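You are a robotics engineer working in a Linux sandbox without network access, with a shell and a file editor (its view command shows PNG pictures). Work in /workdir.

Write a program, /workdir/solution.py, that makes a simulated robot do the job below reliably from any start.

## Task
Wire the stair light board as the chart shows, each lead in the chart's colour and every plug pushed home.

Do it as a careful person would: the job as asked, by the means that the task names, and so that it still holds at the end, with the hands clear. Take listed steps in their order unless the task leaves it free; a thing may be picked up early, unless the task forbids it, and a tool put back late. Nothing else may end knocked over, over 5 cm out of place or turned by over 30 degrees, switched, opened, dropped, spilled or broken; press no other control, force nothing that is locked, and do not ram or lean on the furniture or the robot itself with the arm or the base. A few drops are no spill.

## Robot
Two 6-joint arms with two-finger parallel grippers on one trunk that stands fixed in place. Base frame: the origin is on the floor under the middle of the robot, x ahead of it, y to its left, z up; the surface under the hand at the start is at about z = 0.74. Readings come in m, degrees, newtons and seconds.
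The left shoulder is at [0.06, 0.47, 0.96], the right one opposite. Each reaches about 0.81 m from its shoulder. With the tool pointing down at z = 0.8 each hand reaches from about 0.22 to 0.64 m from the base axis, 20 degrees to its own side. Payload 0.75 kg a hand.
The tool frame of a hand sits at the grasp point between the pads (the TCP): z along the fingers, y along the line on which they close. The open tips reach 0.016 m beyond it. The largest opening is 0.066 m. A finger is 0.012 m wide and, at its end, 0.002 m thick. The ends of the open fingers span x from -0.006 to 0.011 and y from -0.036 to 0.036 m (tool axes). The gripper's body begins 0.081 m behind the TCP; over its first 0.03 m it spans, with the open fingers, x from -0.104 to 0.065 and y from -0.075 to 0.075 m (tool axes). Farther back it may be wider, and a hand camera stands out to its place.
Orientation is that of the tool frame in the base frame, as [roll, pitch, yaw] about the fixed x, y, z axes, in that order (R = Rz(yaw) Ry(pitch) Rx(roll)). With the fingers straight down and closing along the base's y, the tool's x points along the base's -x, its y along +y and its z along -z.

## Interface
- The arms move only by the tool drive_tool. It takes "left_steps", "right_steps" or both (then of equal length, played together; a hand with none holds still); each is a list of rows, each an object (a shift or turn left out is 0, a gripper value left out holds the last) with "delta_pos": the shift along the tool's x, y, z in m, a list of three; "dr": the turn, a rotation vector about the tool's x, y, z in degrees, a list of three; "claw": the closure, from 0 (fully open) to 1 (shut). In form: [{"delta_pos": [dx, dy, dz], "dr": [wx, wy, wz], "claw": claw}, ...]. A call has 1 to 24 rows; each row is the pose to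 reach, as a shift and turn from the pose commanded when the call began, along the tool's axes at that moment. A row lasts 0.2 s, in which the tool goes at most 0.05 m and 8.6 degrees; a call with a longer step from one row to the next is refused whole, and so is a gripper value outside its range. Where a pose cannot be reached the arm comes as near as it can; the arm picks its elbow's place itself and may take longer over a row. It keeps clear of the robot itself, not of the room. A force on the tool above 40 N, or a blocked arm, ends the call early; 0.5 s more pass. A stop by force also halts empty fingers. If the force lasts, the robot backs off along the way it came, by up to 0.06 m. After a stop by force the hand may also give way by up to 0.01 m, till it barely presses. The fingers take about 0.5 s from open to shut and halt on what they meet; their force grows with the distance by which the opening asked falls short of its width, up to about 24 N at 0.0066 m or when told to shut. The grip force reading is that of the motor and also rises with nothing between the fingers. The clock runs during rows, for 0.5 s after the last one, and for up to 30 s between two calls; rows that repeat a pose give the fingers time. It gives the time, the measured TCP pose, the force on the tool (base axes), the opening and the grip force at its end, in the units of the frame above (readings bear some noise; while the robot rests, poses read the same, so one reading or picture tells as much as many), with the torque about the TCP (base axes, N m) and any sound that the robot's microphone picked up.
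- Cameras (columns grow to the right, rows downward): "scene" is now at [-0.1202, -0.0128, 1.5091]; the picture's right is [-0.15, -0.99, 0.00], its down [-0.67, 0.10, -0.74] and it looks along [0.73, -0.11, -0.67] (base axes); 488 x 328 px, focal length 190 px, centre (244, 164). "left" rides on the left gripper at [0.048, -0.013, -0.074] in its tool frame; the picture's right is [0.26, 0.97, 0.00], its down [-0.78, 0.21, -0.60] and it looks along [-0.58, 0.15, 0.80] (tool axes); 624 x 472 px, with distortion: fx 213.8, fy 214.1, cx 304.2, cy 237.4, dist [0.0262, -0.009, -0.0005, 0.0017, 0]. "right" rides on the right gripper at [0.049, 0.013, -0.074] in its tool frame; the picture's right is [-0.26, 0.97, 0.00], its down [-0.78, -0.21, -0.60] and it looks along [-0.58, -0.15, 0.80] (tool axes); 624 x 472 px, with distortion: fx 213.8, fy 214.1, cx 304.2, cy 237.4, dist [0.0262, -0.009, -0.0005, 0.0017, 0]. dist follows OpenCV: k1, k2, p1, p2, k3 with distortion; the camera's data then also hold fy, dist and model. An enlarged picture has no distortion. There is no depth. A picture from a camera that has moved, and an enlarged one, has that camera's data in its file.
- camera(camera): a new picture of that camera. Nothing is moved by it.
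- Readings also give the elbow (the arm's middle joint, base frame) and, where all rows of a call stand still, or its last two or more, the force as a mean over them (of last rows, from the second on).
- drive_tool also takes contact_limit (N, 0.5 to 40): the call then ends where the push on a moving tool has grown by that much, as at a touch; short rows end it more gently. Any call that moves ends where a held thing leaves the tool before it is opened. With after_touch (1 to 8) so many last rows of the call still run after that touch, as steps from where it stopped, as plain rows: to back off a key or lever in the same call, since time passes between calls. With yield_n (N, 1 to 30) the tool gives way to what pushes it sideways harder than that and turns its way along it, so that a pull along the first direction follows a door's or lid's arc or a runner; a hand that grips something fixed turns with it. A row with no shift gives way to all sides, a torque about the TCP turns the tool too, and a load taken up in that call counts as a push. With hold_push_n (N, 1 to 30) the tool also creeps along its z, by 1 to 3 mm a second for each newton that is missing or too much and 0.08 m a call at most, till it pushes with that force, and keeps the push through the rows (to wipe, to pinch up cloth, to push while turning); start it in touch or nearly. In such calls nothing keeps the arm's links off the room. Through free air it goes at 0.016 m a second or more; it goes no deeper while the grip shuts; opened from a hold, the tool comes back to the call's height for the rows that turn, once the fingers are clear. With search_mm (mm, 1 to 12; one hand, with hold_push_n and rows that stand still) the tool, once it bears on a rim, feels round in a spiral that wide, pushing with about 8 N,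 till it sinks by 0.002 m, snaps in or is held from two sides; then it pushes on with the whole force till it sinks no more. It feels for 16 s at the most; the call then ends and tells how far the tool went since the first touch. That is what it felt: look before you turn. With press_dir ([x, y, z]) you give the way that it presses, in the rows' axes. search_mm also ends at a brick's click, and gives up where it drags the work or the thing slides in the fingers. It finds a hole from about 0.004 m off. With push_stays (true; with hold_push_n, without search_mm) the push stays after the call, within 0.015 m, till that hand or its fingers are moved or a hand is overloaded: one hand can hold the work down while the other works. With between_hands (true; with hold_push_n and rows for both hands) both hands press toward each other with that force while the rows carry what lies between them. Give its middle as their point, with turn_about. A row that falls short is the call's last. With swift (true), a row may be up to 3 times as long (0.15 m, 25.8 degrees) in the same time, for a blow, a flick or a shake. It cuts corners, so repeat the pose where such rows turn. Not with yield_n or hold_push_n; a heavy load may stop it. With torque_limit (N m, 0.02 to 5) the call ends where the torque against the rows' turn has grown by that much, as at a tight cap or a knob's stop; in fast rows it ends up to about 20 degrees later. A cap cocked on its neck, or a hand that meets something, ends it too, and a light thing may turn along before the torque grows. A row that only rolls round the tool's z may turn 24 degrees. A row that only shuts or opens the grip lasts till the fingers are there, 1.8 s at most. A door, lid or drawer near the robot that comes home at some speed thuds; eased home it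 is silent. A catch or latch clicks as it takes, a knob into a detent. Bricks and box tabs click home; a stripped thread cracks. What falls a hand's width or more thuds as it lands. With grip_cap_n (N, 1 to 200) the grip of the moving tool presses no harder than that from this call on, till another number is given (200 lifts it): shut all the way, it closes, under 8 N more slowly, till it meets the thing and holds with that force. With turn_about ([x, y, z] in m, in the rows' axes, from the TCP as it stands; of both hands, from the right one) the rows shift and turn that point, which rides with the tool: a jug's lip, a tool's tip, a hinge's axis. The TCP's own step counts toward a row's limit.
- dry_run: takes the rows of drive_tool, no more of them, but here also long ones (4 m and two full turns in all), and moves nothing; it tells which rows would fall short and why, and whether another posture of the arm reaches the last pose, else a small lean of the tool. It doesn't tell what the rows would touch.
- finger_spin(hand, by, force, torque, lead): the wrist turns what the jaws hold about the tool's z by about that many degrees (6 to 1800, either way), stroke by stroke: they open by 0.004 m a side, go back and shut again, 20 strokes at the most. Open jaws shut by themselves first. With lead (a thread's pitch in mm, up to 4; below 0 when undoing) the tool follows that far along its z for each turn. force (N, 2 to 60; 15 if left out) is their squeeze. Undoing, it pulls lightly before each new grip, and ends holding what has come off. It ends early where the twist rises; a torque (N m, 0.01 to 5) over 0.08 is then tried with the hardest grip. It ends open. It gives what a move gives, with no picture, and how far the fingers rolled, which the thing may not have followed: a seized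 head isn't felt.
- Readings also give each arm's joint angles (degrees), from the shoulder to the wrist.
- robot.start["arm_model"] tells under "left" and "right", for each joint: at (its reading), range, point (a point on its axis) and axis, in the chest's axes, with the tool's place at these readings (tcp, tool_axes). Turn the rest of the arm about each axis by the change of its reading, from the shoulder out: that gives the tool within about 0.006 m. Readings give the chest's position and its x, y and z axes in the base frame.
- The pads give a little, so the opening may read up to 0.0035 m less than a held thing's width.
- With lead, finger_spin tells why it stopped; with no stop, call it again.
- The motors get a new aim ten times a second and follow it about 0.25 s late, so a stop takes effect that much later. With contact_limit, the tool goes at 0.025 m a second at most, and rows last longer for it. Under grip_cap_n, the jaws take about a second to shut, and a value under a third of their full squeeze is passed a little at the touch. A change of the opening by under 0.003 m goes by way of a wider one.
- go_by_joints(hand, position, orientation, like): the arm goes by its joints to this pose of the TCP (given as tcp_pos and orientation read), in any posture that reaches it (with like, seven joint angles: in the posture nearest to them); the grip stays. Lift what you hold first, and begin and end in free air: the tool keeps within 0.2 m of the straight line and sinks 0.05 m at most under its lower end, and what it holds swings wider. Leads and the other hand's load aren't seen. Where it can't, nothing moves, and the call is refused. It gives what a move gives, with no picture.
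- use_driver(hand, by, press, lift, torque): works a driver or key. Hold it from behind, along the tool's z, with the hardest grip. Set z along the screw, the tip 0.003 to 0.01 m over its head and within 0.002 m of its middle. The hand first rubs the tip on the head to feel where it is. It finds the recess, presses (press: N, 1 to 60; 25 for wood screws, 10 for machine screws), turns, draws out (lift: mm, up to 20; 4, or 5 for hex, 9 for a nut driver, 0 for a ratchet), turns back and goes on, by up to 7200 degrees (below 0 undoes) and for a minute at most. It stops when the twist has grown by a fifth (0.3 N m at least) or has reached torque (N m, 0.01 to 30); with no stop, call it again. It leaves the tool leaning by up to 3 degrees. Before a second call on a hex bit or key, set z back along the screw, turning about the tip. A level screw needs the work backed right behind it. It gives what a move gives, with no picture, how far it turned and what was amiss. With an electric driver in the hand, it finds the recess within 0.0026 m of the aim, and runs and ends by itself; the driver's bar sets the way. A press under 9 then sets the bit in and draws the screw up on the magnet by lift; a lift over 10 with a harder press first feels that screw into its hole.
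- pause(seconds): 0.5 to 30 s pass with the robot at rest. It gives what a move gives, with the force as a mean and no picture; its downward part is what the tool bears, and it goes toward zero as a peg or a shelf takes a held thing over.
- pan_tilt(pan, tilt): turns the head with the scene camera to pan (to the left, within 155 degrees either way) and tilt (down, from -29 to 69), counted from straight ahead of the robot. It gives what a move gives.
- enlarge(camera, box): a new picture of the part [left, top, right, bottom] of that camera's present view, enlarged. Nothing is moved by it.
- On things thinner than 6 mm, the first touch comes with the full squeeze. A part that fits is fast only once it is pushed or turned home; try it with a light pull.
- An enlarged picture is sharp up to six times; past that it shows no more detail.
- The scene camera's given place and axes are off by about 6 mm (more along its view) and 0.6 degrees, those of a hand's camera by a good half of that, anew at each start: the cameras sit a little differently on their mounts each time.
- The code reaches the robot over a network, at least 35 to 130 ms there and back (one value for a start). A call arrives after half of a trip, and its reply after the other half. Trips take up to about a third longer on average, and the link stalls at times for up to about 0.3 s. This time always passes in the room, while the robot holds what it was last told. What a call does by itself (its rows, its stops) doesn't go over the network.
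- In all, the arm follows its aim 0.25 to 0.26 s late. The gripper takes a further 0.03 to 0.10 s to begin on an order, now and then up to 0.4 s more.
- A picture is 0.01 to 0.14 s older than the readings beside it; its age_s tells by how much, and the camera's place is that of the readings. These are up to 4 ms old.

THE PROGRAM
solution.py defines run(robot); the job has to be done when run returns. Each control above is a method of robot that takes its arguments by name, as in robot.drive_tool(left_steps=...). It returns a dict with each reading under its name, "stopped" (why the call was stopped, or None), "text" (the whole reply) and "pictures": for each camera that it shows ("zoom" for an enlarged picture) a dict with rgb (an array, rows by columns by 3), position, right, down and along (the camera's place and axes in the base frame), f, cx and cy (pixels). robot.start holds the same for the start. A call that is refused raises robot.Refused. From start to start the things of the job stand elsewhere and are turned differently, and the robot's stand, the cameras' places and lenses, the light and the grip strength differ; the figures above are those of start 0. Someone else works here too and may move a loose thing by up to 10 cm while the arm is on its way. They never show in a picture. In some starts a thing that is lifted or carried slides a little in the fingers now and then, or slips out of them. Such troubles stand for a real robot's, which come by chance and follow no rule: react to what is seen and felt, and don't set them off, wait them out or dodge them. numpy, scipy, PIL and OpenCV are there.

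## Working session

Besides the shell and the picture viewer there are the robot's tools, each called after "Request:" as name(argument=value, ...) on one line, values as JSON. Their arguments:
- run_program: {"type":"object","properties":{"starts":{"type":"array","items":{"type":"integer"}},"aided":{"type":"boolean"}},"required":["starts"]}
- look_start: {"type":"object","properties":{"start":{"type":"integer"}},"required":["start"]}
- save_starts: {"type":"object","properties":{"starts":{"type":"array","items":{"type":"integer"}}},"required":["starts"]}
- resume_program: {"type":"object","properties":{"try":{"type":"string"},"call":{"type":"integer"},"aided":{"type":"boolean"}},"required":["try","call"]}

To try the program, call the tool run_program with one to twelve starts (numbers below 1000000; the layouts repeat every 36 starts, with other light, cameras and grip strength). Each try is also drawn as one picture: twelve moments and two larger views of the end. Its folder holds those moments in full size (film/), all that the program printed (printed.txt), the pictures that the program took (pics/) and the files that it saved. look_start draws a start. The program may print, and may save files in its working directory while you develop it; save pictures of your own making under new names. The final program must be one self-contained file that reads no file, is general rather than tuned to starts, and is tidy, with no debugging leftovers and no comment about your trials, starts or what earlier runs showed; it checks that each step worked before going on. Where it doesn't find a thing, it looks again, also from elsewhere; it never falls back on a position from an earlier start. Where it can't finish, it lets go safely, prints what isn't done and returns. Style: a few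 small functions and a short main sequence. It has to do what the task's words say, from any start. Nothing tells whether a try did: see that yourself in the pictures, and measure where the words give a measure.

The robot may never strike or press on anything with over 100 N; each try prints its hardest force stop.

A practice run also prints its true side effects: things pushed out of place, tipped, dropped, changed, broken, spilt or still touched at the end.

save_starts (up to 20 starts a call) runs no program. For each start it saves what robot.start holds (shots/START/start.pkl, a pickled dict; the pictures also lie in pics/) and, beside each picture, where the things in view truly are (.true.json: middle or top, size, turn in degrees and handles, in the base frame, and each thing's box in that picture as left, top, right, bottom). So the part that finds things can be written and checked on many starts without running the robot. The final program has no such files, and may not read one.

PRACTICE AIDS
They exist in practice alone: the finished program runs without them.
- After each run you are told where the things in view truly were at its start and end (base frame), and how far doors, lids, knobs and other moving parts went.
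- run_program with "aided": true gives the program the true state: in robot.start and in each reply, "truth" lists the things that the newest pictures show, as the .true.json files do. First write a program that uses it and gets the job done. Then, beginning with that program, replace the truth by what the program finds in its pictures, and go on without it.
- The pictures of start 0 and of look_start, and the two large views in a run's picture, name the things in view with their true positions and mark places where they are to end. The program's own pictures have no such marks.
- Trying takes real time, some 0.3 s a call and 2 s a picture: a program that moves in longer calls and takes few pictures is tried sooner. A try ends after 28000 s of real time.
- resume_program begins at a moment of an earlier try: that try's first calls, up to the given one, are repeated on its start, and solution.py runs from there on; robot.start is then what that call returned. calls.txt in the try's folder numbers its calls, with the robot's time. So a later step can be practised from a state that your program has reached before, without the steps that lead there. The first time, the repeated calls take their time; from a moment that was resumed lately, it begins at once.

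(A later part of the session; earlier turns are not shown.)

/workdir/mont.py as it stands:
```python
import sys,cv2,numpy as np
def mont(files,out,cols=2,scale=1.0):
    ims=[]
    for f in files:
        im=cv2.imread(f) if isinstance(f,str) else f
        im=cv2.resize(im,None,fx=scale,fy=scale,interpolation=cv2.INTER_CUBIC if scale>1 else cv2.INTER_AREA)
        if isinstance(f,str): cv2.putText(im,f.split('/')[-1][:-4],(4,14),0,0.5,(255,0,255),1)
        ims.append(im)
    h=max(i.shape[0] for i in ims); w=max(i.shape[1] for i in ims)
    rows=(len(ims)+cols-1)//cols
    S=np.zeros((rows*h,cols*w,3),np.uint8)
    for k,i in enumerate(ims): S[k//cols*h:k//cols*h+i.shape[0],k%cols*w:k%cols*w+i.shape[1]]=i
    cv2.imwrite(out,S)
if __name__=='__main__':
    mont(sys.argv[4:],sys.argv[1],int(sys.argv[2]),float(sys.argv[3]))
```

```bash
cd /workdir && cat src/e_plan.py src/g_main.py
```

```text
# ---------------------------------------------------------------- planning

PAD, GAP = np.array([0.0025, 0, 0.0105]), 0.02
TETHER, LANDINGS = 0.22, (0.095, 0.12, 0.145)
RISKY, HOPELESS = 10, 25

# Where the free plug's pin hangs when a lead is held by its other plug.
HANG_AHEAD, HANG_DROP = 0.05, 0.215

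ANY_ANGLE = range(50, 141, 10)


def block(x, y, z, step=0.01):
    """Points on the faces of a box."""
    ticks = [np.linspace(low, high, 2 + int((high - low) / step)) for low, high in (x, y, z)]
    points = np.stack(np.meshgrid(*ticks), -1).reshape(-1, 3)
    return points[np.any((points == points.min(axis=0)) | (points == points.max(axis=0)), axis=1)]


# The right hand with some room round it: fingers, rail, the two cameras and the body.
FINGERS = np.array([[x, side * y, 0.016 - t] for t in np.linspace(0, 0.09, 16) for side in (-1, 1)
                    for x in np.linspace(-0.006 - 0.14 * t, 0.011 + 0.12 * t, 4)
                    for y in (GAP / 2, GAP / 2 + 0.002 + 0.41 * t)])
HAND_POINTS = np.concatenate([
    FINGERS, block((-0.039, 0.039), (-0.079, 0.079), (-0.11, -0.077)),
    block((0.035, 0.07), (-0.007, 0.033), (-0.1, -0.068)), block((-0.116, -0.03), (-0.029, 0.029), (-0.135, -0.09)),
    block((-0.045, 0.045), (-0.045, 0.045), (-0.245, -0.11), 0.02)])


class Grasp(NamedTuple):
    """How a hand takes a plug: the way that the fingers cross it and their angle to its pin."""
    cost: float
    hand: str
    across: np.ndarray
    angle: float
    q: np.ndarray


class Plan(NamedTuple):
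    """A plug, how it is picked up, how it is held in its socket, and where the lead's other plug is laid."""
    cost: float
    plug: Plug = None
    pick: Grasp = None
    socket: str = None
    seat: Grasp = None
    trail: np.ndarray = None


def best(plans):
    return min(plans, key=lambda plan: plan.cost, default=Plan(np.inf))


def crowding(hand, pose, obstacles):
    """The cost of the hand's being at this pose among the things on the table."""
    points = apply(pose @ MIRROR[hand], HAND_POINTS) + 0.0015 * UP
    hard, soft, cables = (np.maximum(height_at(heights, points) - points[:, 2], 0) for heights in obstacles)
    return HOPELESS * (hard.max() > 0) + 200 * hard.max() + norm(soft) / 0.05 + min(norm(cables) / 0.015, 12)


def grasp_pose(scene, plug, across, angle):
    """The tool's pose on a plug, a little behind its middle, and how far the floor keeps the pads off its axis."""
    across = unit(across - (across @ plug.way) * plug.way)
    z = np.cos(angle) * plug.way + np.sin(angle) * across
    x = np.sin(angle) * plug.way - np.cos(angle) * across
    axes = np.array([x, np.cross(z, x), z]).T
    pose = frame(plug.middle - 0.005 * plug.way - axes @ PAD, axes)
    floor = min(scene.floor(plug.middle), plug.middle[2] - RADIUS)
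    lift = max(0, floor + 0.0005 - apply(pose, FINGERS)[:, 2].min()) / max(0.5, -across[2])
    return shifted(pose, -lift * across), lift


def grasps(scene, hand, plug, obstacles, choices):
    """Those of the choices, each a cost, a way across and an angle, that the hand can take."""
    found, sunk = [], max(0, scene.floor(plug.middle) + RADIUS - plug.middle[2]) * UP
    for cost, across, angle in choices:
        pose, lift = grasp_pose(scene, plug, across, angle)
        q = inverse(hand, pose)
        if leeway(q) > 4 and lift < 0.0055:
            cost += crowding(hand, shifted(pose, sunk), obstacles) + (lift / 0.0035) ** 4
            cost += (8 / leeway(q)) ** 2 + np.exp(-(q[4] / 0.15) ** 2)
            cost += sum(2 * np.exp(-norm(q - failed) ** 2 / 0.1) for by, failed in scene.setbacks if by == hand)
            found += [Grasp(cost, hand, across, angle, q)] * bool(cost < HOPELESS)
    return found


def upright_grasps(scene, hand, plug, obstacles):
    """The grasps with which a hand can push on a standing plug; best along the arm, where it is stiff."""
    return grasps(scene, hand, plug, obstacles, [
        ((swing / 35) ** 2 + ((angle - 40) / 25) ** 2,
         level(bearing(hand, plug.middle) + np.radians(swing)), np.radians(angle))
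        for swing in range(-75, 76, 15) for angle in range(30, 56, 5)])


def picks(scene, hand, plug, obstacles, angles=range(60, 111, 10)):
    """The grasps with which a hand can take a plug that lies, or one that stands in a socket."""
    if stands(plug):
        return upright_grasps(scene, hand, plug, obstacles)
    down = unit(plug.way[2] * plug.way - UP)
    return grasps(scene, hand, plug, obstacles, [
        ((roll / 16) ** 2, turn(np.radians(roll) * plug.way) @ down, np.radians(angle))
        for roll in (0, -8, 8, -16, 16) for angle in angles])


def heading(grasp):
    """The azimuth in which the cable leaves the hand, counted on through the turns of the wrist."""
    q = grasp.q
    rough = MIRROR[grasp.hand][1, 1] * (q[0] - q[5] - q[3] * np.cos(q[4]))
    return rough + wrapped(azimuth_of(forward(grasp.hand, q)[:3, 1]) - np.pi / 2 - rough)


def pair_up(scene, plug, picks, socket, seats, anchor=None):
    """The pick and the seat that go best together: with little to tip, and no cable wound round the hand."""
    if not picks or not seats:
        return Plan(np.inf)
    tipping = np.abs(np.subtract.outer([g.angle for g in picks], [g.angle for g in seats]))
    costs = np.add.outer([g.cost for g in picks], [g.cost for g in seats])
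    costs += (tipping / np.radians(30)) ** 2 + HOPELESS * (tipping > np.radians(51))
    if anchor:
        before, after = (azimuth_of(scene.socket(anchor) - end) for end in (plug.middle, scene.socket(socket)))
        first, last = (np.array([heading(g) for g in group]) for group in (picks, seats))
        wound = np.subtract.outer(wrapped(before - first) + first + wrapped(after - before), last)
        costs += np.minimum((wound / 2.2) ** 4, 8)
    i, j = np.unravel_index(costs.argmin(), costs.shape)
    return Plan(costs[i, j], plug, picks[i], socket, seats[j])


def openings(scene, sockets, also=()):
    """For each hand and each of the sockets, the grasps with which it could push a plug in there."""
    return [(hand, socket, upright_grasps(scene, hand, scene.seated(socket), scene.obstacles(scene.seated(socket), also)))
            for hand in HANDS for socket in sockets]


def plan_into(scene, plug, openings, obstacles, anchor=None):
    """How a plug best goes through one of the openings."""
    options = {hand: picks(scene, hand, plug, obstacles) for hand in {hand for hand, _, seats in openings if seats}}
    return best(pair_up(scene, plug, options[hand], socket, seats, anchor) for hand, socket, seats in openings if seats)


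def lying_at(scene, point, way):
    return Plug(np.r_[point[:2], scene.floor(point) + RADIUS], way)


def roughness(plug, obstacles):
    """The cost of what stands or falls away round a place where a plug is to lie."""
    axes = np.array([plug.way, np.cross(UP, plug.way), UP])
    around = plug.middle + block((-0.03, 0.03), (-0.02, 0.02), (0, 0), 0.005) @ axes
    heights = np.maximum(height_at(obstacles.hard, around), height_at(obstacles.cables, around))
    steps = np.abs(heights - (plug.middle[2] - RADIUS))
    return np.mean(np.minimum(steps / 0.001, 15)) + HOPELESS * (plug.middle[0] < STAND_EDGE + 0.07)


def entanglement(scene, plug):
    """The cost of laying a plug down on or near the leads that lie on the table."""
    leads = [other.middle - back * other.way for _, other in scene.loose for back in (0, 0.04, 0.08, 0.12)]
    return max((6 * np.exp(-(norm(point - plug.middle) / 0.045) ** 2) for point in leads), default=0)


def trails(scene, socket, other):
    """The cost of each way in which a lead may trail from its first socket, wherever about there its plug lands."""
    onward, ways = openings(scene, [other], [socket]), [level(np.radians(angle)) for angle in range(0, 360, 20)]
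    others = np.maximum(scene.obstacles(scene.seated(socket)).soft, scene.cables)
    costs = np.zeros((len(ways), len(LANDINGS)))
    for (i, way), (j, distance) in itertools.product(enumerate(ways), enumerate(LANDINGS)):
        plug = lying_at(scene, scene.socket(socket) + distance * way, way)
        obstacles = scene.obstacles(plug, [socket])
        crossed = height_at(others, scene.socket(socket) + np.outer(np.linspace(0.02, distance + 0.05, 40), way))
        costs[i, j] = (roughness(plug, obstacles) + entanglement(scene, plug)
                       + 200 * np.mean(np.maximum(crossed - BOARD_Z - 0.015, 0)))
        if costs[i, j] < HOPELESS:
            costs[i, j] += plan_into(scene, plug, onward, obstacles, socket).cost
    costs = np.minimum(costs, HOPELESS) @ [0.25, 0.45, 0.3]
    return list(zip((costs + (np.roll(costs, 1) + np.roll(costs, -1)) / 2) / 4, ways))


def touch_down(scene, socket, seat, trail):
    """Where the pads are when the hanging plug of a lead that is to trail this way touches down."""
    landing = scene.socket(socket) + 0.145 * trail
    return np.r_[landing[:2], scene.floor(landing) + HANG_DROP] - HANG_AHEAD * seat.across


def plan_first(scene, wire, plugs):
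    """How a lead with these plugs best goes into one of the wire's sockets, its other plug being laid down handy."""
    after = scene.without(plugs)
    options = {socket: trails(after, socket, other) for socket, other in itertools.permutations(wire.ends)}
    side = sum(SOCKETS[end][0] for end in wire.ends)

    def trail_for(socket, seat):
        def strain(way):
            reach = norm(touch_down(scene, socket, seat, way) - shoulder(seat.hand))
            return (angle_between(way, seat.across) / 2) ** 6 + (max(0, reach - 0.68) / 0.025) ** 2

        return min(((cost + strain(way), way) for cost, way in options[socket]), key=lambda option: option[0])

    choices = [(hand, socket, [seat._replace(cost=seat.cost + trail_for(socket, seat)[0]
                                             + 3 * (MIRROR[hand][1, 1] * side < -0.01)) for seat in seats])
               for hand, socket, seats in openings(after, wire.ends)]
    plan = best(plan_into(scene, plug, choices, scene.obstacles(plug)) for plug in plugs)
    return plan._replace(trail=trail_for(plan.socket, plan.seat)[1]) if plan.seat else plan


def side_by_side(plug, other):
    return norm(other.middle - plug.middle) < 0.06


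def leads_of(plugs):
    """The plugs in groups: those that lie side by side belong to one lead."""
    groups = {tuple(side_by_side(plug, other) for other in plugs) for plug in plugs}
    return [list(itertools.compress(plugs, group)) for group in groups]


def plan_any(scene, plugs):
    """The easiest way to get hold of one of these plugs."""
    return best(Plan(grasp.cost, plug, grasp) for plug in plugs for hand in HANDS
                for grasp in picks(scene, hand, plug, scene.obstacles(plug), ANY_ANGLE))


def plan_rest(scene, arm, wire):
    """Where the held plug is best laid down, its cable toward its other end, to be taken up again for the wire."""
    anchor = scene.anchor(wire)
    centre = scene.socket(anchor) if anchor else apply(arm.pose(), PAD)
    onward = openings(scene, [end for end in wire.ends if end != anchor])
    held = angle_between(arm.held.way, UP)
    angles = [angle for angle in ANY_ANGLE if -6 < angle - np.degrees(held) < 45]
    plans = []
    for distance, way in itertools.product(LANDINGS, map(level, np.radians(range(0, 360, 20)))):
        plug = lying_at(scene, centre + distance * way, way)
        obstacles = scene.obstacles(plug)
        options = picks(scene, arm.hand, plug, obstacles, angles)
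        if options:
            cost = roughness(plug, obstacles) + min(plan_into(scene, plug, onward, obstacles, anchor).cost, HOPELESS)
            plans += [Plan(cost + grasp.cost + 4 * (grasp.angle - held) ** 2 + norm(grasp.q - arm.joints()), plug, grasp)
                      for grasp in options]
    return best(plans)

# ---------------------------------------------------------------- the job

def fetch(rig, scene, wire, plan):
    """Move a plug that lies badly to a better place."""
    note('FETCH', told_plan(scene, plan))
    arm = rig.arms[plan.pick.hand]
    pick_up(arm, scene, wire.colour, plan)
    put_down(arm, scene, wire)
    let_go(arm)


def first_plug(rig, scene, wire):
    if not scene.lying(wire.colour):
        search(rig, scene, [np.array([0.48, scene.board[1, 3] + y, TABLE_Z]) for y in (0.35, 0, -0.35)])
    plugs = scene.lying(wire.colour)
    plan = best(plan_first(scene, wire, lead) for lead in leads_of(plugs))
    note('PLAN', told_plan(scene, plan))
    if plan.cost > HOPELESS:
        plan = plan_any(scene, plugs)
        if not plan.pick:
            raise Trouble(f'no {wire.colour} lead is within reach')
        return fetch(rig, scene, wire, plan)
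    scene.strangers[wire] = [plug for plug in plugs if not side_by_side(plug, plan.plug)]
    arm = rig.arms[plan.pick.hand]
    pick_up(arm, scene, wire.colour, plan)
    lay_out(arm, scene, plan)
    plug_in(arm, scene, wire.colour, plan)


def lay_again(rig, scene, wire, anchor):
    """Pull a lead's first plug again, to lay its other plug down better."""
    plan = plan_first(scene, wire, [scene.seated(anchor)])
    note('LAY AGAIN', told_plan(scene, plan))
    if not plan.pick:
        raise Trouble(f'the plug in {anchor} cannot be pulled')
    arm = rig.arms[plan.pick.hand]
    pick_up(arm, scene, wire.colour, plan)
    scene.home.remove(anchor)
    draw_out(arm, (0, 12, 22, 27, 30, 15, 32, 15, 34))
    scene.standing.remove(anchor)
    lay_out(arm, scene, plan)
    plug_in(arm, scene, wire.colour, plan)


def free_end(scene, wire, anchor):
    """The loose plug of the lead that is plugged in here: it is near, it lies anew and it has no twin."""
    plugs = scene.lying(wire.colour)
    near = [plug for plug in plugs if norm(plug.middle - scene.socket(anchor)) < TETHER
            and all(norm(plug.middle - other.middle) > 0.008 for other in scene.strangers[wire])]
    return min(near, default=None, key=lambda plug: norm(plug.middle - scene.socket(anchor))
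               + 0.1 * sum(side_by_side(plug, other) for other in plugs))


def second_plug(rig, scene, wire, anchor):
    if not free_end(scene, wire, anchor):
        search(rig, scene, [scene.socket(anchor)])
    plug = free_end(scene, wire, anchor)
    note('LANDED', plug and (mm(plug.moved(inv(scene.board)).middle), mm(norm(plug.middle - scene.socket(anchor))), np.degrees(azimuth_of(plug.moved(inv(scene.board)).way)).round()))
    way_out = plan_any(scene, [plug] if plug else [])
    if way_out.cost > RISKY + 5 * scene.layings or len(scene.setbacks) > 3:
        scene.setbacks, scene.layings = [], scene.layings + 1
        return lay_again(rig, scene, wire, anchor)
    plan = plan_into(scene, plug, openings(scene, set(wire.ends) - {anchor}), scene.obstacles(plug), anchor)
    note('PLAN', told_plan(scene, plan))
    if plan.cost > HOPELESS or plan.pick.cost > max(RISKY, way_out.cost + 5):
        return fetch(rig, scene, wire, way_out)
    arm = rig.arms[plan.pick.hand]
    pick_up(arm, scene, wire.colour, plan, anchor)
    carry_low(arm, scene, plan.seat.q, over_socket(arm, scene, plan), anchor)
    plug_in(arm, scene, wire.colour, plan)


def press(rig, scene, wire, socket):
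    """Take hold of a plug that stands in its socket and push it home."""
    plan = plan_any(scene, [scene.seated(socket)])
    note('PRESS', told_plan(scene, plan))
    if not plan.pick:
        raise Trouble(f'the plug in {socket} cannot be reached')
    arm = rig.arms[plan.pick.hand]
    pick_up(arm, scene, wire.colour, plan)
    if not finish(arm, scene, wire.colour, socket, scene.socket(socket)):
        raise Trouble(f'the plug in {socket} did not go home')
    let_go(arm)


def next_step(rig, scene, wire):
    half_in = [end for end in wire.ends if end in scene.standing and end not in scene.home]
    if half_in:
        press(rig, scene, wire, half_in[0])
    elif scene.anchor(wire):
        second_plug(rig, scene, wire, scene.anchor(wire))
    else:
        first_plug(rig, scene, wire)


def withdraw(arm, scene, wire):
    """Get the hand empty and out of the way, whatever has happened."""
    if arm.held and arm.reading('width') > 0.002:
        with suppress(Trouble):
            draw_out(arm)
            put_down(arm, scene, wire)
    for _ in range(3):
        with suppress(Trouble):
            if arm.held:
                let_go(arm)
    park(arm)


def lay_wire(rig, scene, wire):
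    """Work on one wire, looking the table over after each step, till both its plugs are home."""
    scene.setbacks, scene.layings = [], 0
    for _ in range(10):
        if scene.home.issuperset(wire.ends):
            return
        snap(rig, scene)
        try:
            next_step(rig, scene, wire)
        except Trouble as trouble:
            print(f'{wire.colour} lead: {trouble}')
            note('TROUBLE', trouble)
            scene.setbacks.append(scene.trying)
        for arm in rig.arms.values():
            withdraw(arm, scene, wire)
        survey(rig, scene)


def set_up(rig):
    """Move the arms out of view, calibrate on the board, read the chart and find the leads."""
    for arm in rig.arms.values():
        park(arm)
    board = calibrate(rig, find_board(rig))
    for arm in rig.arms.values():
        park(arm)
    scene = Scene(board, *read_chart(rig, board))
    survey(rig, scene)
    return scene


def run(robot):
    rig = Rig(robot)
    try:
        scene = set_up(rig)
    except Trouble as trouble:
        print(f'Nothing is wired: {trouble}.')
        return
    for wire in scene.wires * 2:
        lay_wire(rig, scene, wire)
    missing = [socket for socket in SOCKETS if socket not in scene.home]
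    print(f'Not done: no plug is home in {", ".join(missing)}.' if missing else 'All the leads are plugged home.')
```

```bash
cd /workdir && cat src/f_work.py src/z_dev.py; cat odd.sh brief.sh
```

```text
# ---------------------------------------------------------------- picking up and carrying


def column(hand, q):
    """The joint angles that lift the hand straight up from these, over all that stands on the table."""
    pose = forward(hand, q)
    x, y, z = apply(pose, PAD)
    return [joints_near(hand, q, pose[:3, :3], PAD, np.array([x, y, max(z, height)])) for height in (0.88, 0.98)]


def joints_for(hand, q, pose):
    return joints_near(hand, q, pose[:3, :3], PAD, apply(pose, PAD))


def backed_off(pose, distance):
    return shifted(pose, -distance * pose[:3, 2])


def go_to(arm, goal):
    """Bring the hand to these joint angles: up, across and down."""
    arm.travel([*column(arm.hand, arm.joints()), *column(arm.hand, goal)[::-1], goal], 0.045)


def park(arm):
    """Rise and go to the parking place by the joints, which also makes the command exact again after a stop."""
    for _ in range(3):
        with suppress(Trouble):
            if apply(arm.pose(), PAD)[2] < 0.95:
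                arm.travel(column(arm.hand, arm.joints()), 0.045)
            if not np.allclose(arm.command + arm.offsets, PARKED):
                arm.swing(PARKED)


def search(rig, scene, centres):
    """Look for loose plugs from above these places, with the hands' cameras."""
    obstacles = scene.obstacles(Plug(np.zeros(3), UP))
    for arm, centre in itertools.product(rig.arms.values(), centres):
        toward = bearing(arm.hand, centre)
        pose = hand_pose(np.r_[centre[:2], 1.02] - 0.06 * level(toward), toward, 0.3)
        q = joints_for(arm.hand, np.clip(inverse(arm.hand, pose), JOINT_LOW + 0.1, JOINT_HIGH - 0.1), pose)
        reached = forward(arm.hand, q)
        if norm(reached[:3, 3] - pose[:3, 3]) < 0.02 and crowding(arm.hand, reached, obstacles) < 1:
            go_to(arm, inverse(arm.hand, backed_off(reached, 0.01)))
            add_loose(arm.look(centre, 0.2), scene)
            park(arm)


def hover(arm, scene, plug, grasp):
    scene.trying = (arm.hand, grasp.q)
    pose = backed_off(grasp_pose(scene, plug, grasp.across, grasp.angle)[0], 0.03)
    go_to(arm, joints_for(arm.hand, grasp.q, pose))


def rest_height(way):
    """How high over its floor the middle of a plug is that lies flat or, held up by its cable, on its front."""
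    return RADIUS * norm(way[:2]) + BODY / 2 * abs(way[2])


def locate(arm, scene, colour, plug):
    """A plug on the table or in a socket, as the hand's camera shows it."""
    view = arm.look(plug.middle, 0.036)
    floor = plug.middle[2] - rest_height(plug.way)

    def prior(fit):
        height = (fit.middle[2] - floor - rest_height(fit.way)) / 0.0015
        if stands(plug):
            return 2 * np.arcsinh([height / 2, *(fit.middle - plug.middle)[:2] / 0.0005, *fit.way[:2] / 0.04])
        return 2 * np.arcsinh([height, max(0, fit.way[2]) / 0.03])

    fit, share = fit_plug(view, colour, plug, prior)
    if share < 0.93 and not stands(plug):
        seen = [other for other in loose_plugs(view, scene, colour) if norm(other.middle - plug.middle) < 0.025]
        ways = [(guess, unit(sign * level(azimuth_of(guess.way)) - dip * UP))
                for guess in (fit, *seen) for sign in (1, -1) for dip in (0, 0.3, 0.6)]
        guesses = [Plug(view.on_level(view.project(guess.middle), floor + rest_height(way)), way) for guess, way in ways]
        fit, share = max([(fit, share)] + [fit_plug(view, colour, guess, prior) for guess in guesses],
                         key=lambda result: result[1])
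    note('locate', mm(fit.middle - plug.middle), fit.way.round(2), round(share, 2), truth_gap(arm.rig, fit))
    if share < 0.55:
        raise Trouble(f'the {colour} plug is not where it was seen')
    return fit


def check_hold(arm):
    if not 0.008 < arm.reading('width') < 0.0135:
        raise Trouble(f'the {arm.hand} hand does not hold the plug')


def close_on(arm, scene, plug, grasp):
    """Close in on a plug from a hover and grip it."""
    pose = grasp_pose(scene, plug, grasp.across, grasp.angle)[0]
    arm.settle(pose[:3, :3], PAD, apply(backed_off(pose, 0.014), PAD), 0.002, 0.004)
    arm.settle(pose[:3, :3], PAD, apply(pose, PAD), 0.0015, 0.0012)
    miss = apply(arm.pose(), PAD) - apply(pose, PAD)
    note('at grasp', mm([miss @ plug.way, miss @ pose[:3, 1], miss @ grasp.across]))
    if abs(miss @ plug.way) > 0.0045 or abs(miss @ pose[:3, 1]) > 0.003 or miss @ grasp.across < -0.003:
        raise Trouble('the fingers did not get round the plug')
    arm.grip(0)
    held = plug.moved(inv(arm.pose()))
    arm.held, arm.freshly_held = Plug(held.middle * [1, 0, 1], unit(held.way * [1, 0, 1])), True
    note('gripped', arm.reading('width'), told(arm.held))
    check_hold(arm)


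def pick_up(arm, scene, colour, plan, anchor=None):
    """Look at the plan's plug from near by, choose the grasp anew and take the plug."""
    plug, pick = plan.plug, plan.pick
    arm.grip(GAP)
    for leave_to_change in (10, 10, 0.25):
        hover(arm, scene, plug, pick)
        plug, before = locate(arm, scene, colour, plug), pick
        scene.loose = [(c, plug if c == colour and norm(p.middle - plug.middle) < 0.025 else p) for c, p in scene.loose]
        options = [grasp._replace(cost=grasp.cost + 0.5 * (norm(grasp.q - before.q) > 0.1))
                   for grasp in picks(scene, arm.hand, plug, scene.obstacles(plug), ANY_ANGLE)
                   if norm(grasp.q - before.q) < leave_to_change]
        pick = (pair_up(scene, plug, options, plan.socket, [plan.seat], anchor) if plan.seat
                else best(Plan(grasp.cost, plug, grasp) for grasp in options)).pick
        if not pick:
            raise Trouble(f'the fingers cannot get at the {colour} plug')
        if norm(pick.q - before.q) < 0.25:
            return close_on(arm, scene, plug, pick)


def carry(arm, goal, places, turned, pace):
    """Take the pads through some places, the hand having made these parts of its turn to the goal's axes."""
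    here, path = arm.joints(), []
    for place, part in zip(places, turned):
        q = here + part * (goal - here)
        path.append(joints_near(arm.hand, q, forward(arm.hand, q)[:3, :3], PAD, place))
    arm.travel(path, pace)


def over_socket(arm, scene, plan):
    """Where the pads are when the pin is a little over the socket."""
    return scene.socket(plan.socket) + 0.022 * UP + forward(arm.hand, plan.seat.q)[:3, :3] @ (PAD - arm.held.tip)


def lay_out(arm, scene, plan):
    """Lift the lead clear, let its hanging plug come to rest and touch down, and lay it out toward the socket."""
    start, end = apply(arm.pose(), PAD), over_socket(arm, scene, plan)
    spot = touch_down(scene, plan.socket, plan.seat, plan.trail)
    lifted, high = (np.r_[place[:2], 1.125] for place in (start, spot))
    carry(arm, plan.seat.q, [(start + lifted) / 2, lifted, (lifted + high) / 2, high], [0, 0, 0.5, 1], 0.035)
    arm.rig.call('pause', seconds=4.5)
    check_hold(arm)
    note('hang', hang(arm, scene, plan))
    parts = np.linspace(0, 1, 7)[:, None]
    carry(arm, plan.seat.q, spot + (end - spot) * parts ** [1, 1, 1.5], np.ones(len(parts)), 0.022)


def carry_low(arm, scene, goal, end, anchor):
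    """Carry a plug to a place over the things on the board, as high as its cable allows."""
    places = np.linspace(apply(arm.pose(), PAD), end, 5)
    spans = norm((places - scene.socket(anchor))[:, :2], axis=1) if anchor else 0
    places[:, 2] = scene.board[2, 3] + np.clip(0.03 + np.sqrt(np.maximum(0.135 ** 2 - spans ** 2, 0)), 0.065, 0.11)
    carry(arm, goal, [*places, end], [0, 0.15, 0.4, 0.7, 1, 1], 0.025)


def let_go(arm):
    arm.relax()
    arm.grip(GAP)
    arm.held = None
    arm.travel([joints_for(arm.hand, arm.joints(), backed_off(arm.pose(), 0.05))], 0.025)


def put_down(arm, scene, wire):
    """Lower the held plug onto a free place where it can be picked up well."""
    plan = plan_rest(scene, arm, wire)
    note('PUT DOWN', told_plan(scene, plan))
    if plan.pick:
        pose = grasp_pose(scene, plan.plug, plan.pick.across, plan.pick.angle)[0]
        lowest = min(apply(pose, arm.held.tip)[2] - 0.002, apply(pose, arm.held.middle)[2] - RADIUS)
        place = apply(pose, PAD) + max(0.001, scene.floor(plan.plug.middle) + 0.001 - lowest) * UP
        carry_low(arm, scene, plan.pick.q, place + 0.01 * UP, scene.anchor(wire))
        arm.settle(pose[:3, :3], PAD, place, 0.01, 0.002)


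# ---------------------------------------------------------------- plugging in

def pivot_of(held):
    """The point of a held plug's axis that lies between the pads."""
    return held.middle + ((PAD - held.middle) @ held.way) * held.way


def swivelled(held, way, slide=0.0):
    pivot = pivot_of(held)
    return Plug(pivot + ((held.middle - pivot) @ held.way + slide) * way, way)


def see_held(arm, colour, hole, *guesses):
    """Measure how the plug sits between the fingers: as was thought, as one of the guesses, or slipped."""
    check_hold(arm)
    plug = arm.held.moved(arm.pose())
    view = arm.look([plug.middle - 0.025 * plug.way, plug.tip, hole], 0.012)
    tool = arm.pose_in(view)

    def fit_from(guess, play, handicap):
        def prior(fit):
            held = fit.moved(inv(tool))
            return [held.middle[1] / 0.001, held.way[1] / 0.02, np.cross(guess.way, held.way)[1] / play,
                    np.cross(guess.way, held.middle - guess.middle)[1] / 0.0006]

        fit, share = fit_plug(view, colour, guess.moved(tool), prior, tool)
        return share - handicap, fit.moved(inv(tool))

    fits = [fit_from(swivelled(guess, guess.way, slide), 0.012 if arm.freshly_held else 0.04, 5 * abs(slide))
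            for guess in (arm.held, *guesses) for slide in (0, 0.004, -0.004)]
    if max(share for share, _ in fits) < 0.68:
        fits += [fit_from(swivelled(arm.held, about(1, swivel) @ arm.held.way, slide), 0.04, 0.08)
                 for slide in (0, 0.007, -0.007) for swivel in (0, 0.2, -0.2, 0.45, -0.45)]
    share, held = max(fits, key=lambda result: result[0])
    note('held', told(held), [round(float(f[0]), 2) for f in fits], truth_gap(arm.rig, held.moved(tool)))
    if share < 0.4:
        raise Trouble(f'the {colour} plug was not made out between the fingers')
    arm.held, arm.freshly_held = held, False
    return view


def line_up(arm, colour, hole, axes):
    """Look at the pin and the socket together; gives the socket's place as the camera has it."""
    arm.settle(axes, arm.held.tip, hole + 0.011 * UP, 0.005, 0.005)
    seen, share = fit_socket(see_held(arm, colour, hole), hole)
    note('socket', mm(seen - hole), round(share, 2), 'tip', mm(apply(arm.pose(), arm.held.tip) - seen))
    if share < 0.3:
        raise Trouble('the socket is not where it was seen')
    pivot = pivot_of(arm.held)
    if (not 0.025 < norm(arm.held.tip - pivot) < 0.042 or norm(pivot - PAD) > 0.008
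            or angle_between(axes @ arm.held.way, -UP) > 1):
        raise Trouble(f'the {colour} plug has slipped in the fingers')
    return seen


def depth_in(arm, hole):
    return hole[2] - apply(arm.pose(), arm.held.tip)[2]


def off_centre(arm, hole):
    return norm((apply(arm.pose(), arm.held.tip) - hole)[:2])


def set_in(arm, hole, axes):
    """Lower the pin onto the socket's rim and slide it on the way it slants, so that it drops into the mouth."""
    ahead = unit((axes @ arm.held.way - 0.15 * axes[:, 2]) * [1, 1, 0])
    arm.settle(axes, arm.held.tip, hole - 0.0012 * ahead + 0.003 * UP, 0.0011, 0.003)
    note('over', mm(apply(arm.pose(), arm.held.tip) - hole), ahead.round(1))
    for along in (-0.0012, 0, 0.0015):
        if depth_in(arm, hole) < 0.0025:
            arm.steer(axes, arm.held.tip, hole + along * ahead - 0.003 * UP, touching=True)
            note('set in', mm(apply(arm.pose(), arm.held.tip) - hole), truth_gap(arm.rig, arm.held.moved(arm.pose())))


def stand_up(arm, hole, axes):
    """With the pin in the socket's mouth, let the plug pivot upright in a light grip."""
    pivot, pointing = pivot_of(arm.held), axes @ arm.held.way
    length, outward = norm(arm.held.tip - pivot), -unit(pointing * [1, 1, 0])
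    slant = angle_between(pointing, -UP)
    arm.grip(0, force=7)
    for slant in np.linspace(slant, 0.04, 2 + int(slant / 0.13))[1:]:
        place = hole + (length - 0.0035) * (np.cos(slant) * UP + np.sin(slant) * outward)
        place[2] = min(place[2], apply(arm.pose(), pivot)[2] + 0.001)
        arm.steer(axes, pivot, place, touching=True)
    if (apply(arm.pose(), pivot) - place) @ outward > 0.002:
        arm.steer(axes, pivot, place, touching=True)
    arm.grip(0)
    note('vaulted', mm((apply(arm.pose(), pivot) - hole) @ outward))


def push_home(arm, hole):
    """Push the held plug straight down, harder and harder, till it snaps in; tells whether it did."""
    pivot, axes = pivot_of(arm.held), arm.pose()[:3, :3]
    axes = turn(0.6 * np.cross(axes @ arm.held.way, -UP)) @ axes
    arm.rig.snapped = False
    for force in (1, 4, 8, 11, 14, 17, 20, 23):
        place = apply(arm.pose(), pivot)
        aside = (hole - place) * [1, 1, 0]
        place += aside * max(0, 1 - 0.0005 / max(norm(aside), 1e-6))
        arm.bear(axes, pivot, place - 0.0035 * UP, force)
        note('push', force, mm(apply(arm.pose(), pivot) - hole), mm(depth_in(arm, hole)), arm.reading('force'), truth_gap(arm.rig, arm.held.moved(arm.pose())))
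        if arm.rig.snapped:
            arm.bear(axes, pivot, apply(arm.pose(), pivot) - 0.001 * UP, max(force, 10))
        if arm.rig.snapped or (force > 1 and depth_in(arm, hole) < 0.003):
            break
    return arm.rig.snapped


def draw_out(arm, forces=(0, 4, 10, 14)):
    """Draw the held plug straight up out of the socket, pulling with these forces in turn."""
    pose = arm.pose()
    for force in forces:
        with suppress(Trouble):
            arm.bear(pose[:3, :3], PAD, np.r_[apply(pose, PAD)[:2], apply(arm.pose(), PAD)[2] + 0.006], -force)
        note('pull', force, mm(arm.pose()[:3, 3] - pose[:3, 3]), arm.reading('force'))
        if arm.pose()[2, 3] > pose[2, 3] + 0.012:
            return
    raise Trouble('the plug does not come out')


def finish(arm, scene, colour, socket, hole):
    """Push a plug whose pin is in the socket home; tells whether it is far enough in to be left there."""
    scene.standing.add(socket)
    snapped = push_home(arm, hole)
    if not snapped or depth_in(arm, hole) < PIN - 0.003:
        see_held(arm, colour, hole)
    note('pushed', snapped, mm(depth_in(arm, hole)))
    if depth_in(arm, hole) > PIN - (0.003 if snapped else 0.001):
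        scene.home.add(socket)
    elif depth_in(arm, hole) < 0.007:
        scene.standing.remove(socket)
    return socket in scene.standing


def plug_in(arm, scene, colour, plan):
    hole, axes = scene.socket(plan.socket), forward(arm.hand, plan.seat.q)[:3, :3]
    scene.trying = (arm.hand, plan.seat.q)
    for _ in range(4):
        hole = line_up(arm, colour, hole, axes)
        set_in(arm, hole, axes)
        if off_centre(arm, hole) < 0.004 and angle_between(axes @ arm.held.way, -UP) > 0.14:
            stand_up(arm, hole, axes)
            way = unit((apply(inv(arm.pose()), hole - 0.004 * UP) - pivot_of(arm.held)) * [1, 0, 1])
            slanting, arm.held = arm.held, swivelled(arm.held, way, -0.002)
            see_held(arm, colour, hole, slanting)
        note('stood', mm(arm.held.moved(arm.pose()).tip - hole), np.degrees(angle_between(arm.held.moved(arm.pose()).way, -UP)).round())
        upright = angle_between(arm.pose()[:3, :3] @ arm.held.way, -UP) < 0.25
        if upright and off_centre(arm, hole) < 0.004 and finish(arm, scene, colour, plan.socket, hole):
            return let_go(arm)
        draw_out(arm)
    raise Trouble(f'the {colour} plug did not go into {plan.socket}')

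# ---------------------------------------------------------------- DEV ONLY
import pickle, time, base64, zlib, traceback
np.set_printoptions(precision=4, suppress=True, linewidth=220)
LOG, NOTES, VIEWS, SNAPS, WALL = [], [], [], {}, []
def note(*a): NOTES.append(f'[{len(LOG)}] ' + ' '.join(map(str, a)))
def mm(v): return np.round(1000 * np.asarray(v), 1)
def told(h): return '%s th %.0f piv %s' % (mm(h.middle), np.degrees(np.arctan2(h.way[0], h.way[2])), mm([(h.middle - PAD) @ h.way, np.cross(h.way, h.middle - PAD)[1]]))
def told_plan(sc, p):
    if not p.pick: return 'NONE'
    s = '%.1f %s %s th%.0f g%.0f (%.1f)' % (p.cost, p.pick.hand, p.plug.middle.round(3), np.degrees(p.pick.angle), np.degrees(np.arccos(min(1, -p.pick.across[2]))), p.pick.cost)
    if p.seat: s += ' -> %s b%.0f sw%.0f (%.1f)' % (p.socket, np.degrees(p.seat.angle), np.degrees(wrapped(azimuth_of(p.seat.across) - bearing(p.seat.hand, sc.socket(p.socket)))), p.seat.cost)
    return s + ('' if p.trail is None else ' L%s' % (apply(inv(sc.board), sc.socket(p.socket) + 0.115 * p.trail)[:2] * 1000).round())
def truth_gap(rig, plug):
    T = [t for t in rig.readings.get('truth') or [] if 'plug' in t['name']]
    if not T: return ''
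    c = plug.middle + 0.0025 * plug.way
    t = min(T, key=lambda t: norm(t['centre'] - c))
    return 'TRUE d%s z%.3f tilt %s/%.0f' % (mm(c - t['centre']).round(), t['centre'][2], t['tilt'], np.degrees(angle_between(plug.way, -UP)))
def hang(arm, scene, plan):
    out = []
    for k in range(1):
        pad = apply(arm.pose(), PAD); B = np.array([plan.seat.across, np.cross(UP, plan.seat.across), UP])
        out.append([mm(B @ (t['centre'] - pad)).round() for t in arm.rig.readings.get('truth') or [] if 'plug' in t['name'] and t['centre'][2] > 0.83 and norm(t['centre'] - pad) > 0.04])
    mate = sorted(scene.lying([c for c, p in scene.loose if norm(p.middle - plan.plug.middle) < 0.03][0]), key=lambda p: norm(p.middle - plan.plug.middle))[:2][-1] if not stands(plan.plug) else plan.plug
    return out, 'mate side', mm(np.cross(plan.plug.way, mate.middle - plan.plug.middle)[2]), 'trail', np.degrees(wrapped(azimuth_of(plan.trail) - azimuth_of(plan.seat.across))).round()
_call = Rig.call
def _logged(self, name, **k):
    t = time.time(); r = _call(self, name, **k); WALL.append((t, time.time()))
    LOG.append((name, k, {a: b for a, b in r.items() if a not in ('pictures',)}, {h: a.command.copy() for h, a in getattr(self, 'arms', {}).items()}))
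    if r.get('stopped'): note('STOPPED', r['stopped'][:200])
    if r.get('heard'): note('HEARD', r['heard'])
    return r
Rig.call = _logged
_vinit = View.__init__
def _vlog(self, picture, pose):
    _vinit(self, picture, pose); self.n = len(LOG); VIEWS.append(self)
View.__init__ = _vlog
def plain(x):
    if isinstance(x, tuple): return (type(x).__name__, [plain(y) for y in x])
    if isinstance(x, list): return [plain(y) for y in x]
    if isinstance(x, dict): return {(tuple(k) if isinstance(k, tuple) else k): plain(v) for k, v in x.items()}
    return x
def rich(x):
    if isinstance(x, tuple): return tuple(map(rich, x[1])) if x[0] == 'tuple' else globals()[x[0]](*map(rich, x[1]))
    if isinstance(x, list): return [rich(y) for y in x]
    if isinstance(x, dict): return {k: rich(v) for k, v in x.items()}
    return x
def snap(rig, scene):
    if SNAPS: dump()
    if sum('TROUBLE' in n for n in NOTES) >= MAXTROUBLE or len(LOG) > MAXCALLS: raise SystemError('dev limit')
    state = dict(mount=rig.scene_mount, lenses={c: {k: (v if k != 'rgb' else v.shape) for k, v in p.items()} for c, p in rig.lenses.items()},
                 arms={h: {k: v for k, v in a.__dict__.items() if k != 'rig'} for h, a in rig.arms.items()}, scene=scene.__dict__)
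    SNAPS[len(LOG)] = pickle.dumps(plain(state)); note('snap', len(scene.loose), 'loose', len(scene.standing), 'standing', len(scene.home), 'home', 't', rig.readings['time_s'])
def unsnap(robot, data):
    state = rich(pickle.loads(data))
    rig = Rig.__new__(Rig); rig.robot = robot; rig.readings = dict(robot.start); rig.scene_mount = state['mount']; rig.snapped = False
    rig.lenses = {c: dict(p, rgb=np.zeros(p['rgb'], np.uint8)) for c, p in state['lenses'].items()}
    rig.arms = {}
    for h, d in state['arms'].items():
        a = rig.arms[h] = Arm.__new__(Arm); a.__dict__.update(d); a.rig = rig
    scene = Scene.__new__(Scene); scene.__dict__.update(state['scene'])
    return rig, scene
def dump():
    pickle.dump(WALL, open('wall.pkl', 'wb')); pickle.dump(LOG, open('log.pkl', 'wb')); pickle.dump(SNAPS, open('snaps.pkl', 'wb')); open('notes.txt', 'w').write('\n'.join(NOTES) + '\n')
    pickle.dump([(v.n, cv2.imencode('.jpg', v.rgb, [cv2.IMWRITE_JPEG_QUALITY, 96, cv2.IMWRITE_JPEG_SAMPLING_FACTOR, cv2.IMWRITE_JPEG_SAMPLING_FACTOR_444])[1], v.pose, v.f, v.centre) for v in VIEWS], open('views.pkl', 'wb'))
_run = run
def run(robot):
    t = time.time()
    try: _run(robot)
    except Exception: note('CRASH', traceback.format_exc()); print(traceback.format_exc()[-400:])
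    finally: dump(); print(sum('TROUBLE' in n for n in NOTES), 'troubles', len(LOG), 'calls', round(time.time() - t), 's')
for s in "$@"; do echo "== $s"; sh brief.sh $s | grep -vE "pushed True 1[2-6]|calibrated" | awk '{ if ($2=="PLAN" && $3+0<9 && $3!="NONE") next; if ($2=="LANDED" && $3!="None") next; print}' | cut -c1-135; done
grep -E "PLAN|LANDED|TROUBLE|STOPPED|FETCH|LAY AGAIN|PRESS|PUT DOWN|pushed|MOVED|calibrated|HEARD (thud|pop)" runs/$1/notes.txt | sed 's/array(//g; s/np.float64//g; s/; the commanded.*//' | cut -c1-150
```

```bash
cd /workdir && cat show.py t33.py t36.py seg.py t25.py; tail -30 runs/024_start29/notes.txt | cut -c1-170
```

```text
exec(open('/workdir/dev.py').read())
d=glob.glob('/workdir/runs/'+sys.argv[1]+'*')[0]; V=loadviews(d)
if len(sys.argv)<3: print([v.n for v in V])
else:
    ns=[int(x) for x in sys.argv[2].split(',')]; cols=int(sys.argv[3]) if len(sys.argv)>3 else 3; w=int(sys.argv[4]) if len(sys.argv)>4 else 500
    sheet([label(v.rgb[:,:,::-1],v.n) for v in V if v.n in ns],'/workdir/v/a.png',cols,w)
exec(open('dev.py').read())
ims=[]
for a in sys.argv[1:]:
    tag,ns=a.split(':'); d=glob.glob('runs/'+tag)[0]; V=loadviews(d)
    ims+=[label(v.rgb[:,:,::-1],tag[4:]+' %d'%v.n) for v in V if v.n in map(int,ns.split(','))]
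sheet(ims,'v/a.png',3,600)
exec(open('dev.py').read())
ims=[]
for tag,ns in (('023_start0',(297,450)),('023_start8',(334,595)),('023_start22',(301,609))):
    d,L,S,V=loadrun(tag); allv={n:v for n,v in V.items()}
    for n in ns:
        st,sc=state(S,n); t=time.time()
        views=[V[k] for k in (n,n+1,n+2)]
        cab=find_cables(views,sc.board); print(time.time()-t,[s for s in SOCKETS if shows_plug(views,sc.socket(s))!=(s in sc.standing)])
        x,y=np.meshgrid(np.arange(-0.26,0.26,0.001),np.arange(0.2,-0.2,-0.001)); P=apply(sc.board,np.dstack([x,y,0*x]))
        H=height_at(cab,P); im=cv2.applyColorMap(np.clip((H-0.776)/0.14*255,0,255).astype(np.uint8),cv2.COLORMAP_JET)
        for name,p in SOCKETS.items(): cv2.circle(im,(int(p[0]*1000+260),int(200-p[1]*1000)),6,(255,255,255),-1 if name in sc.standing else 1)
        ims.append(label(im,tag+' '+str(n)))
sheet(ims,'v/a.png',3,520)
import sys,re,glob
d=glob.glob('/workdir/runs/'+sys.argv[1]+'*')[0]
for r in sys.argv[2:]:
    a,b=map(int,r.split('-')); print('--',r)
    for l in open(d+'/notes.txt'):
        m=re.match(r'\[(\d+)\]',l)
        if m and a<=int(m[1])<=b: print(l.rstrip().replace('array(','').replace('np.float64','')[:190])
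exec(open('dev.py').read())
tag=sys.argv[1]; d,L,S,V=loadrun(tag); st,sc=state(S)
for rng in sys.argv[2:]:
    a,b=map(int,rng.split('-')); print('---',rng)
    for n in range(a,b+1):
        name,k,r,cmd=L[n-1]
        h=[x for x in HANDS if x+'_steps' in k]
        if not h: print(n,name); continue
        h=h[0]; off=st['arms'][h]['offsets']
        q=np.radians(np.delete(r[h+'_joint angles'],2)); P=forward(h,q+off)@inv(forward(h,q))@rpose(r,h)
        c=L[min(n,len(L)-1)][3][h]
        print(n,h[0],len(k[h+'_steps']),'pad',(apply(inv(sc.board)@P,PAD)*1000).round(),'F',np.round(r[h+'_force']),'q',np.degrees(q).round(),'lag',np.degrees(q-c).round(1),'w',r[h+'_width'],(r['stopped'] or '')[:60],'OOR' if 'out of reach' in r['text'] else '')
[610] PLAN NONE
[610] TROUBLE no yellow lead is within reach
[613] board 0.78 0.0 
[616] snap 2 loose 10 standing 10 home t 941.3
[616] PLAN NONE
[616] TROUBLE no yellow lead is within reach
[619] board 0.78 0.0 
[622] snap 2 loose 10 standing 10 home t 941.3
[622] PLAN NONE
[622] TROUBLE no yellow lead is within reach
[625] board 0.78 0.0 
[628] snap 2 loose 10 standing 10 home t 941.3
[628] PLAN NONE
[628] TROUBLE no yellow lead is within reach
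[631] board 0.78 0.0 
[634] CRASH Traceback (most recent call last):
  File "solution.py", line 1707, in run
    try: _run(robot)
         ~~~~^^^^^^^
  File "solution.py", line 1635, in run
    lay_wire(rig, scene, wire)
    ~~~~~~~~^^^^^^^^^^^^^^^^^^
  File "solution.py", line 1603, in lay_wire
    snap(rig, scene)
    ~~~~^^^^^^^^^^^^
  File "solution.py", line 1688, in snap
    if sum('TROUBLE' in n for n in NOTES) >= MAXTROUBLE or len(LOG) > MAXCALLS: raise SystemError('dev limit')
                                                                                ^^^^^^^^^^^^^^^^^^^^^^^^^^^^^^
SystemError: dev limit
```

```bash
cd /workdir && python3 seg.py 024_start29 560-606; python3 show.py 024_start29 | tail -c 300; cat dev.py
```

```text
-- 560-606
[561] snap 3 loose 9 standing 9 home t 891.2
[561] LANDED ([266.1,  44.4, -31.1]), (149.8), (-16.0))
[561] PLAN 5.0 right [ 0.571 -0.24   0.746] th90 g0 (0.8) -> upstairs COM b55 sw45 (2.2)
[564] locate [-5.3  0.5  5.4] [-0.01 -0.95 -0.32] 0.79 TRUE d[6. 4. 2.] z0.749 tilt 73/71
[566] locate [-0.1 -0.3 -0.2] [-0.01 -0.95 -0.3 ] 0.97 TRUE d[6. 4. 2.] z0.749 tilt 73/72
[568] at grasp [-0.8  0.4  0.2]
[569] gripped 0.0107 [ 7.8  0.  12. ] th 70 piv [5.5 0.4]
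[572] held [ 6.1 -1.2 13.2] th 71 piv [ 4.3 -1.5] [0.8, 0.8, 0.8] TRUE d[5. 4. 2.] z0.810 tilt 17/16
[572] socket [-0.   0.2 -0.1] 1.0 tip [ 1.8 -0.4  9.7]
[573] over [0.  1.9 2.4] [-0.1 -1.  -0. ]
[574] set in [ 1.1  1.  -1.2] TRUE d[6. 6. 1.] z0.800 tilt 16/17
[575] set in [ 1.3  0.9 -1.7] TRUE d[6. 5. 2.] z0.799 tilt 16/16
[576] set in [ 1.   0.8 -1.8] TRUE d[6. 5. 2.] z0.799 tilt 15/16
[581] vaulted 1.2
[582] held [ 4.1 -1.2 13.8] th 54 piv [ 3.2 -1.7] [0.77, 0.79, 0.77, 0.69, 0.67, 0.67] TRUE d[5. 4. 2.] z0.794 tilt 1/2
[582] stood [ 1.1  2.1 -7.4] 2.0
[583] push 1 [ 1.   1.7 24.6] 7.6 [-11.5, -4.6, 8.5] TRUE d[6. 6. 2.] z0.794 tilt 0/1
[584] push 4 [ 1.2  1.4 23.8] 8.5 [-0.2, -1.1, 10.7] TRUE d[6. 6. 1.] z0.794 tilt 1/1
[585] push 8 [ 1.   1.4 20.9] 11.3 [6.6, 4.1, 10.5] TRUE d[6. 6. 1.] z0.791 tilt 1/1
[586] HEARD snap
[586] push 11 [ 1.4  1.2 18.8] 13.4 [-6.9, -3.2, 19.0] TRUE d[6. 6. 1.] z0.789 tilt 1/1
[587] pushed True 13.5
[595] board 0.78 0.0
[598] snap 2 loose 10 standing 10 home t 941.3
[598] PLAN NONE
[598] TROUBLE no yellow lead is within reach
[601] board 0.78 0.0
[604] snap 2 loose 10 standing 10 home t 941.3
[604] PLAN NONE
[604] TROUBLE no yellow lead is within reach
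515, 516, 517, 518, 519, 522, 535, 546, 556, 557, 558, 559, 560, 561, 564, 566, 572, 582, 593, 594, 595, 596, 597, 598, 599, 600, 601, 602, 603, 604, 605, 606, 607, 608, 609, 610, 611, 612, 613, 614, 615, 616, 617, 618, 619, 620, 621, 622, 623, 624, 625, 626, 627, 628, 629, 630, 631, 632, 633, 634]
import json,pickle,glob,sys,os,time
for _f in sorted(glob.glob('/workdir/src/[a-h]_*.py')): exec(compile(open(_f).read(),_f,'exec'))
from mont import mont
np.set_printoptions(precision=4,suppress=True,linewidth=200)
def loadpic(f):
    p=json.load(open(f[:-4]+'.json')); p={k:(np.array(v) if isinstance(v,list) else v) for k,v in p.items()}; p['rgb']=cv2.imread(f)[:,:,::-1].copy(); return p
def loadview(f):
    p=loadpic(f); return View(p,camera_pose(p))
def draw(view,plugs,k=2,im=None):
    if im is None: im=cv2.resize(view.rgb[:,:,::-1],None,fx=k,fy=k,interpolation=cv2.INTER_CUBIC)
    for plug in plugs:
        o,n=silhouette(view,plug); px=view.project(plug.middle+o)
        for u in np.r_[px,view.project(plug.tip[None]),view.project((plug.middle-plug.way*(BODY/2+0.01))[None])]:
            if np.abs(u).max()<5000: cv2.circle(im,tuple(np.round((u+0.5)*k-0.5).astype(int)),1,(0,255,0),-1)
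    return im
def loadviews(d):
    out=[]
    for n,j,pose,f,c in pickle.load(open(d+'/views.pkl','rb')):
        v=View.__new__(View); v.rgb=cv2.imdecode(j,1); v.pose=pose; v.f=f; v.centre=c; v.n=n; out.append(v)
    return out
def sheet(ims,name,cols=3,w=624):
    ims=[cv2.resize(i,(w,int(w*i.shape[0]/i.shape[1])),interpolation=cv2.INTER_AREA) for i in ims]
    h=max(i.shape[0] for i in ims); S=np.zeros((h*((len(ims)+cols-1)//cols),w*cols,3),np.uint8)
    for k,i in enumerate(ims): S[h*(k//cols):h*(k//cols)+i.shape[0],w*(k%cols):w*(k%cols)+w]=i
    cv2.imwrite(name,S)
def label(im,t):
    im=np.ascontiguousarray(im); cv2.putText(im,str(t),(5,int(im.shape[1]/25)),0,im.shape[1]/800,(255,0,255),max(1,im.shape[1]//400)); return im
def jac(hand,q):
    P=forward(hand,q); J=np.zeros((6,6))
    for j in range(6):
        Q=forward(hand,q+1e-5*np.eye(6)[j]); J[:3,j]=(Q[:3,3]-P[:3,3])/1e-5; J[3:,j]=turn_of(Q[:3,:3]@P[:3,:3].T)/1e-5
    return J
def rpose(r,h): return frame(r[h+'_tcp_pos'],Rotation.from_euler('xyz',r[h+'_orientation'],degrees=True).as_matrix())

def toolpose(d,n,hand,snapf):
    st=pickle.load(open(snapf,'rb'))['arms'][hand]; L=pickle.load(open(d+'/log.pkl','rb'))
    r=[l[2] for l in L[:n] if hand+'_tcp_pos' in l[2]][-1]; q=np.radians(np.delete(r[hand+'_joint angles'],2))
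    return forward(hand,q+st['offsets'])@inv(forward(hand,q))@rpose(r,hand)
def loadrun(tag):
    d=sorted(glob.glob('/workdir/runs/'+tag+'*'))[0]
    L=pickle.load(open(d+'/log.pkl','rb')); S=pickle.load(open(d+'/snaps.pkl','rb')); V={v.n:v for v in loadviews(d)}
    return d,L,S,V
def rich(x):
    if isinstance(x, tuple): return tuple(map(rich, x[1])) if x[0] == 'tuple' else globals()[x[0]](*map(rich, x[1]))
    if isinstance(x, list): return [rich(y) for y in x]
    if isinstance(x, dict): return {k: rich(v) for k, v in x.items()}
    return x
def state(S,n=None):
    k=max([k for k in S if n is None or k<=n] or [min(S)]); st=rich(pickle.loads(S[k])); sc=Scene.__new__(Scene); sc.__dict__.update(st['scene']); return st,sc
def tool_of(st,L,v):
    h=L[v.n-1][1]['camera']; a=st['arms'][h]; return h,v.pose@inv(a['camera']@a['mount'])
```

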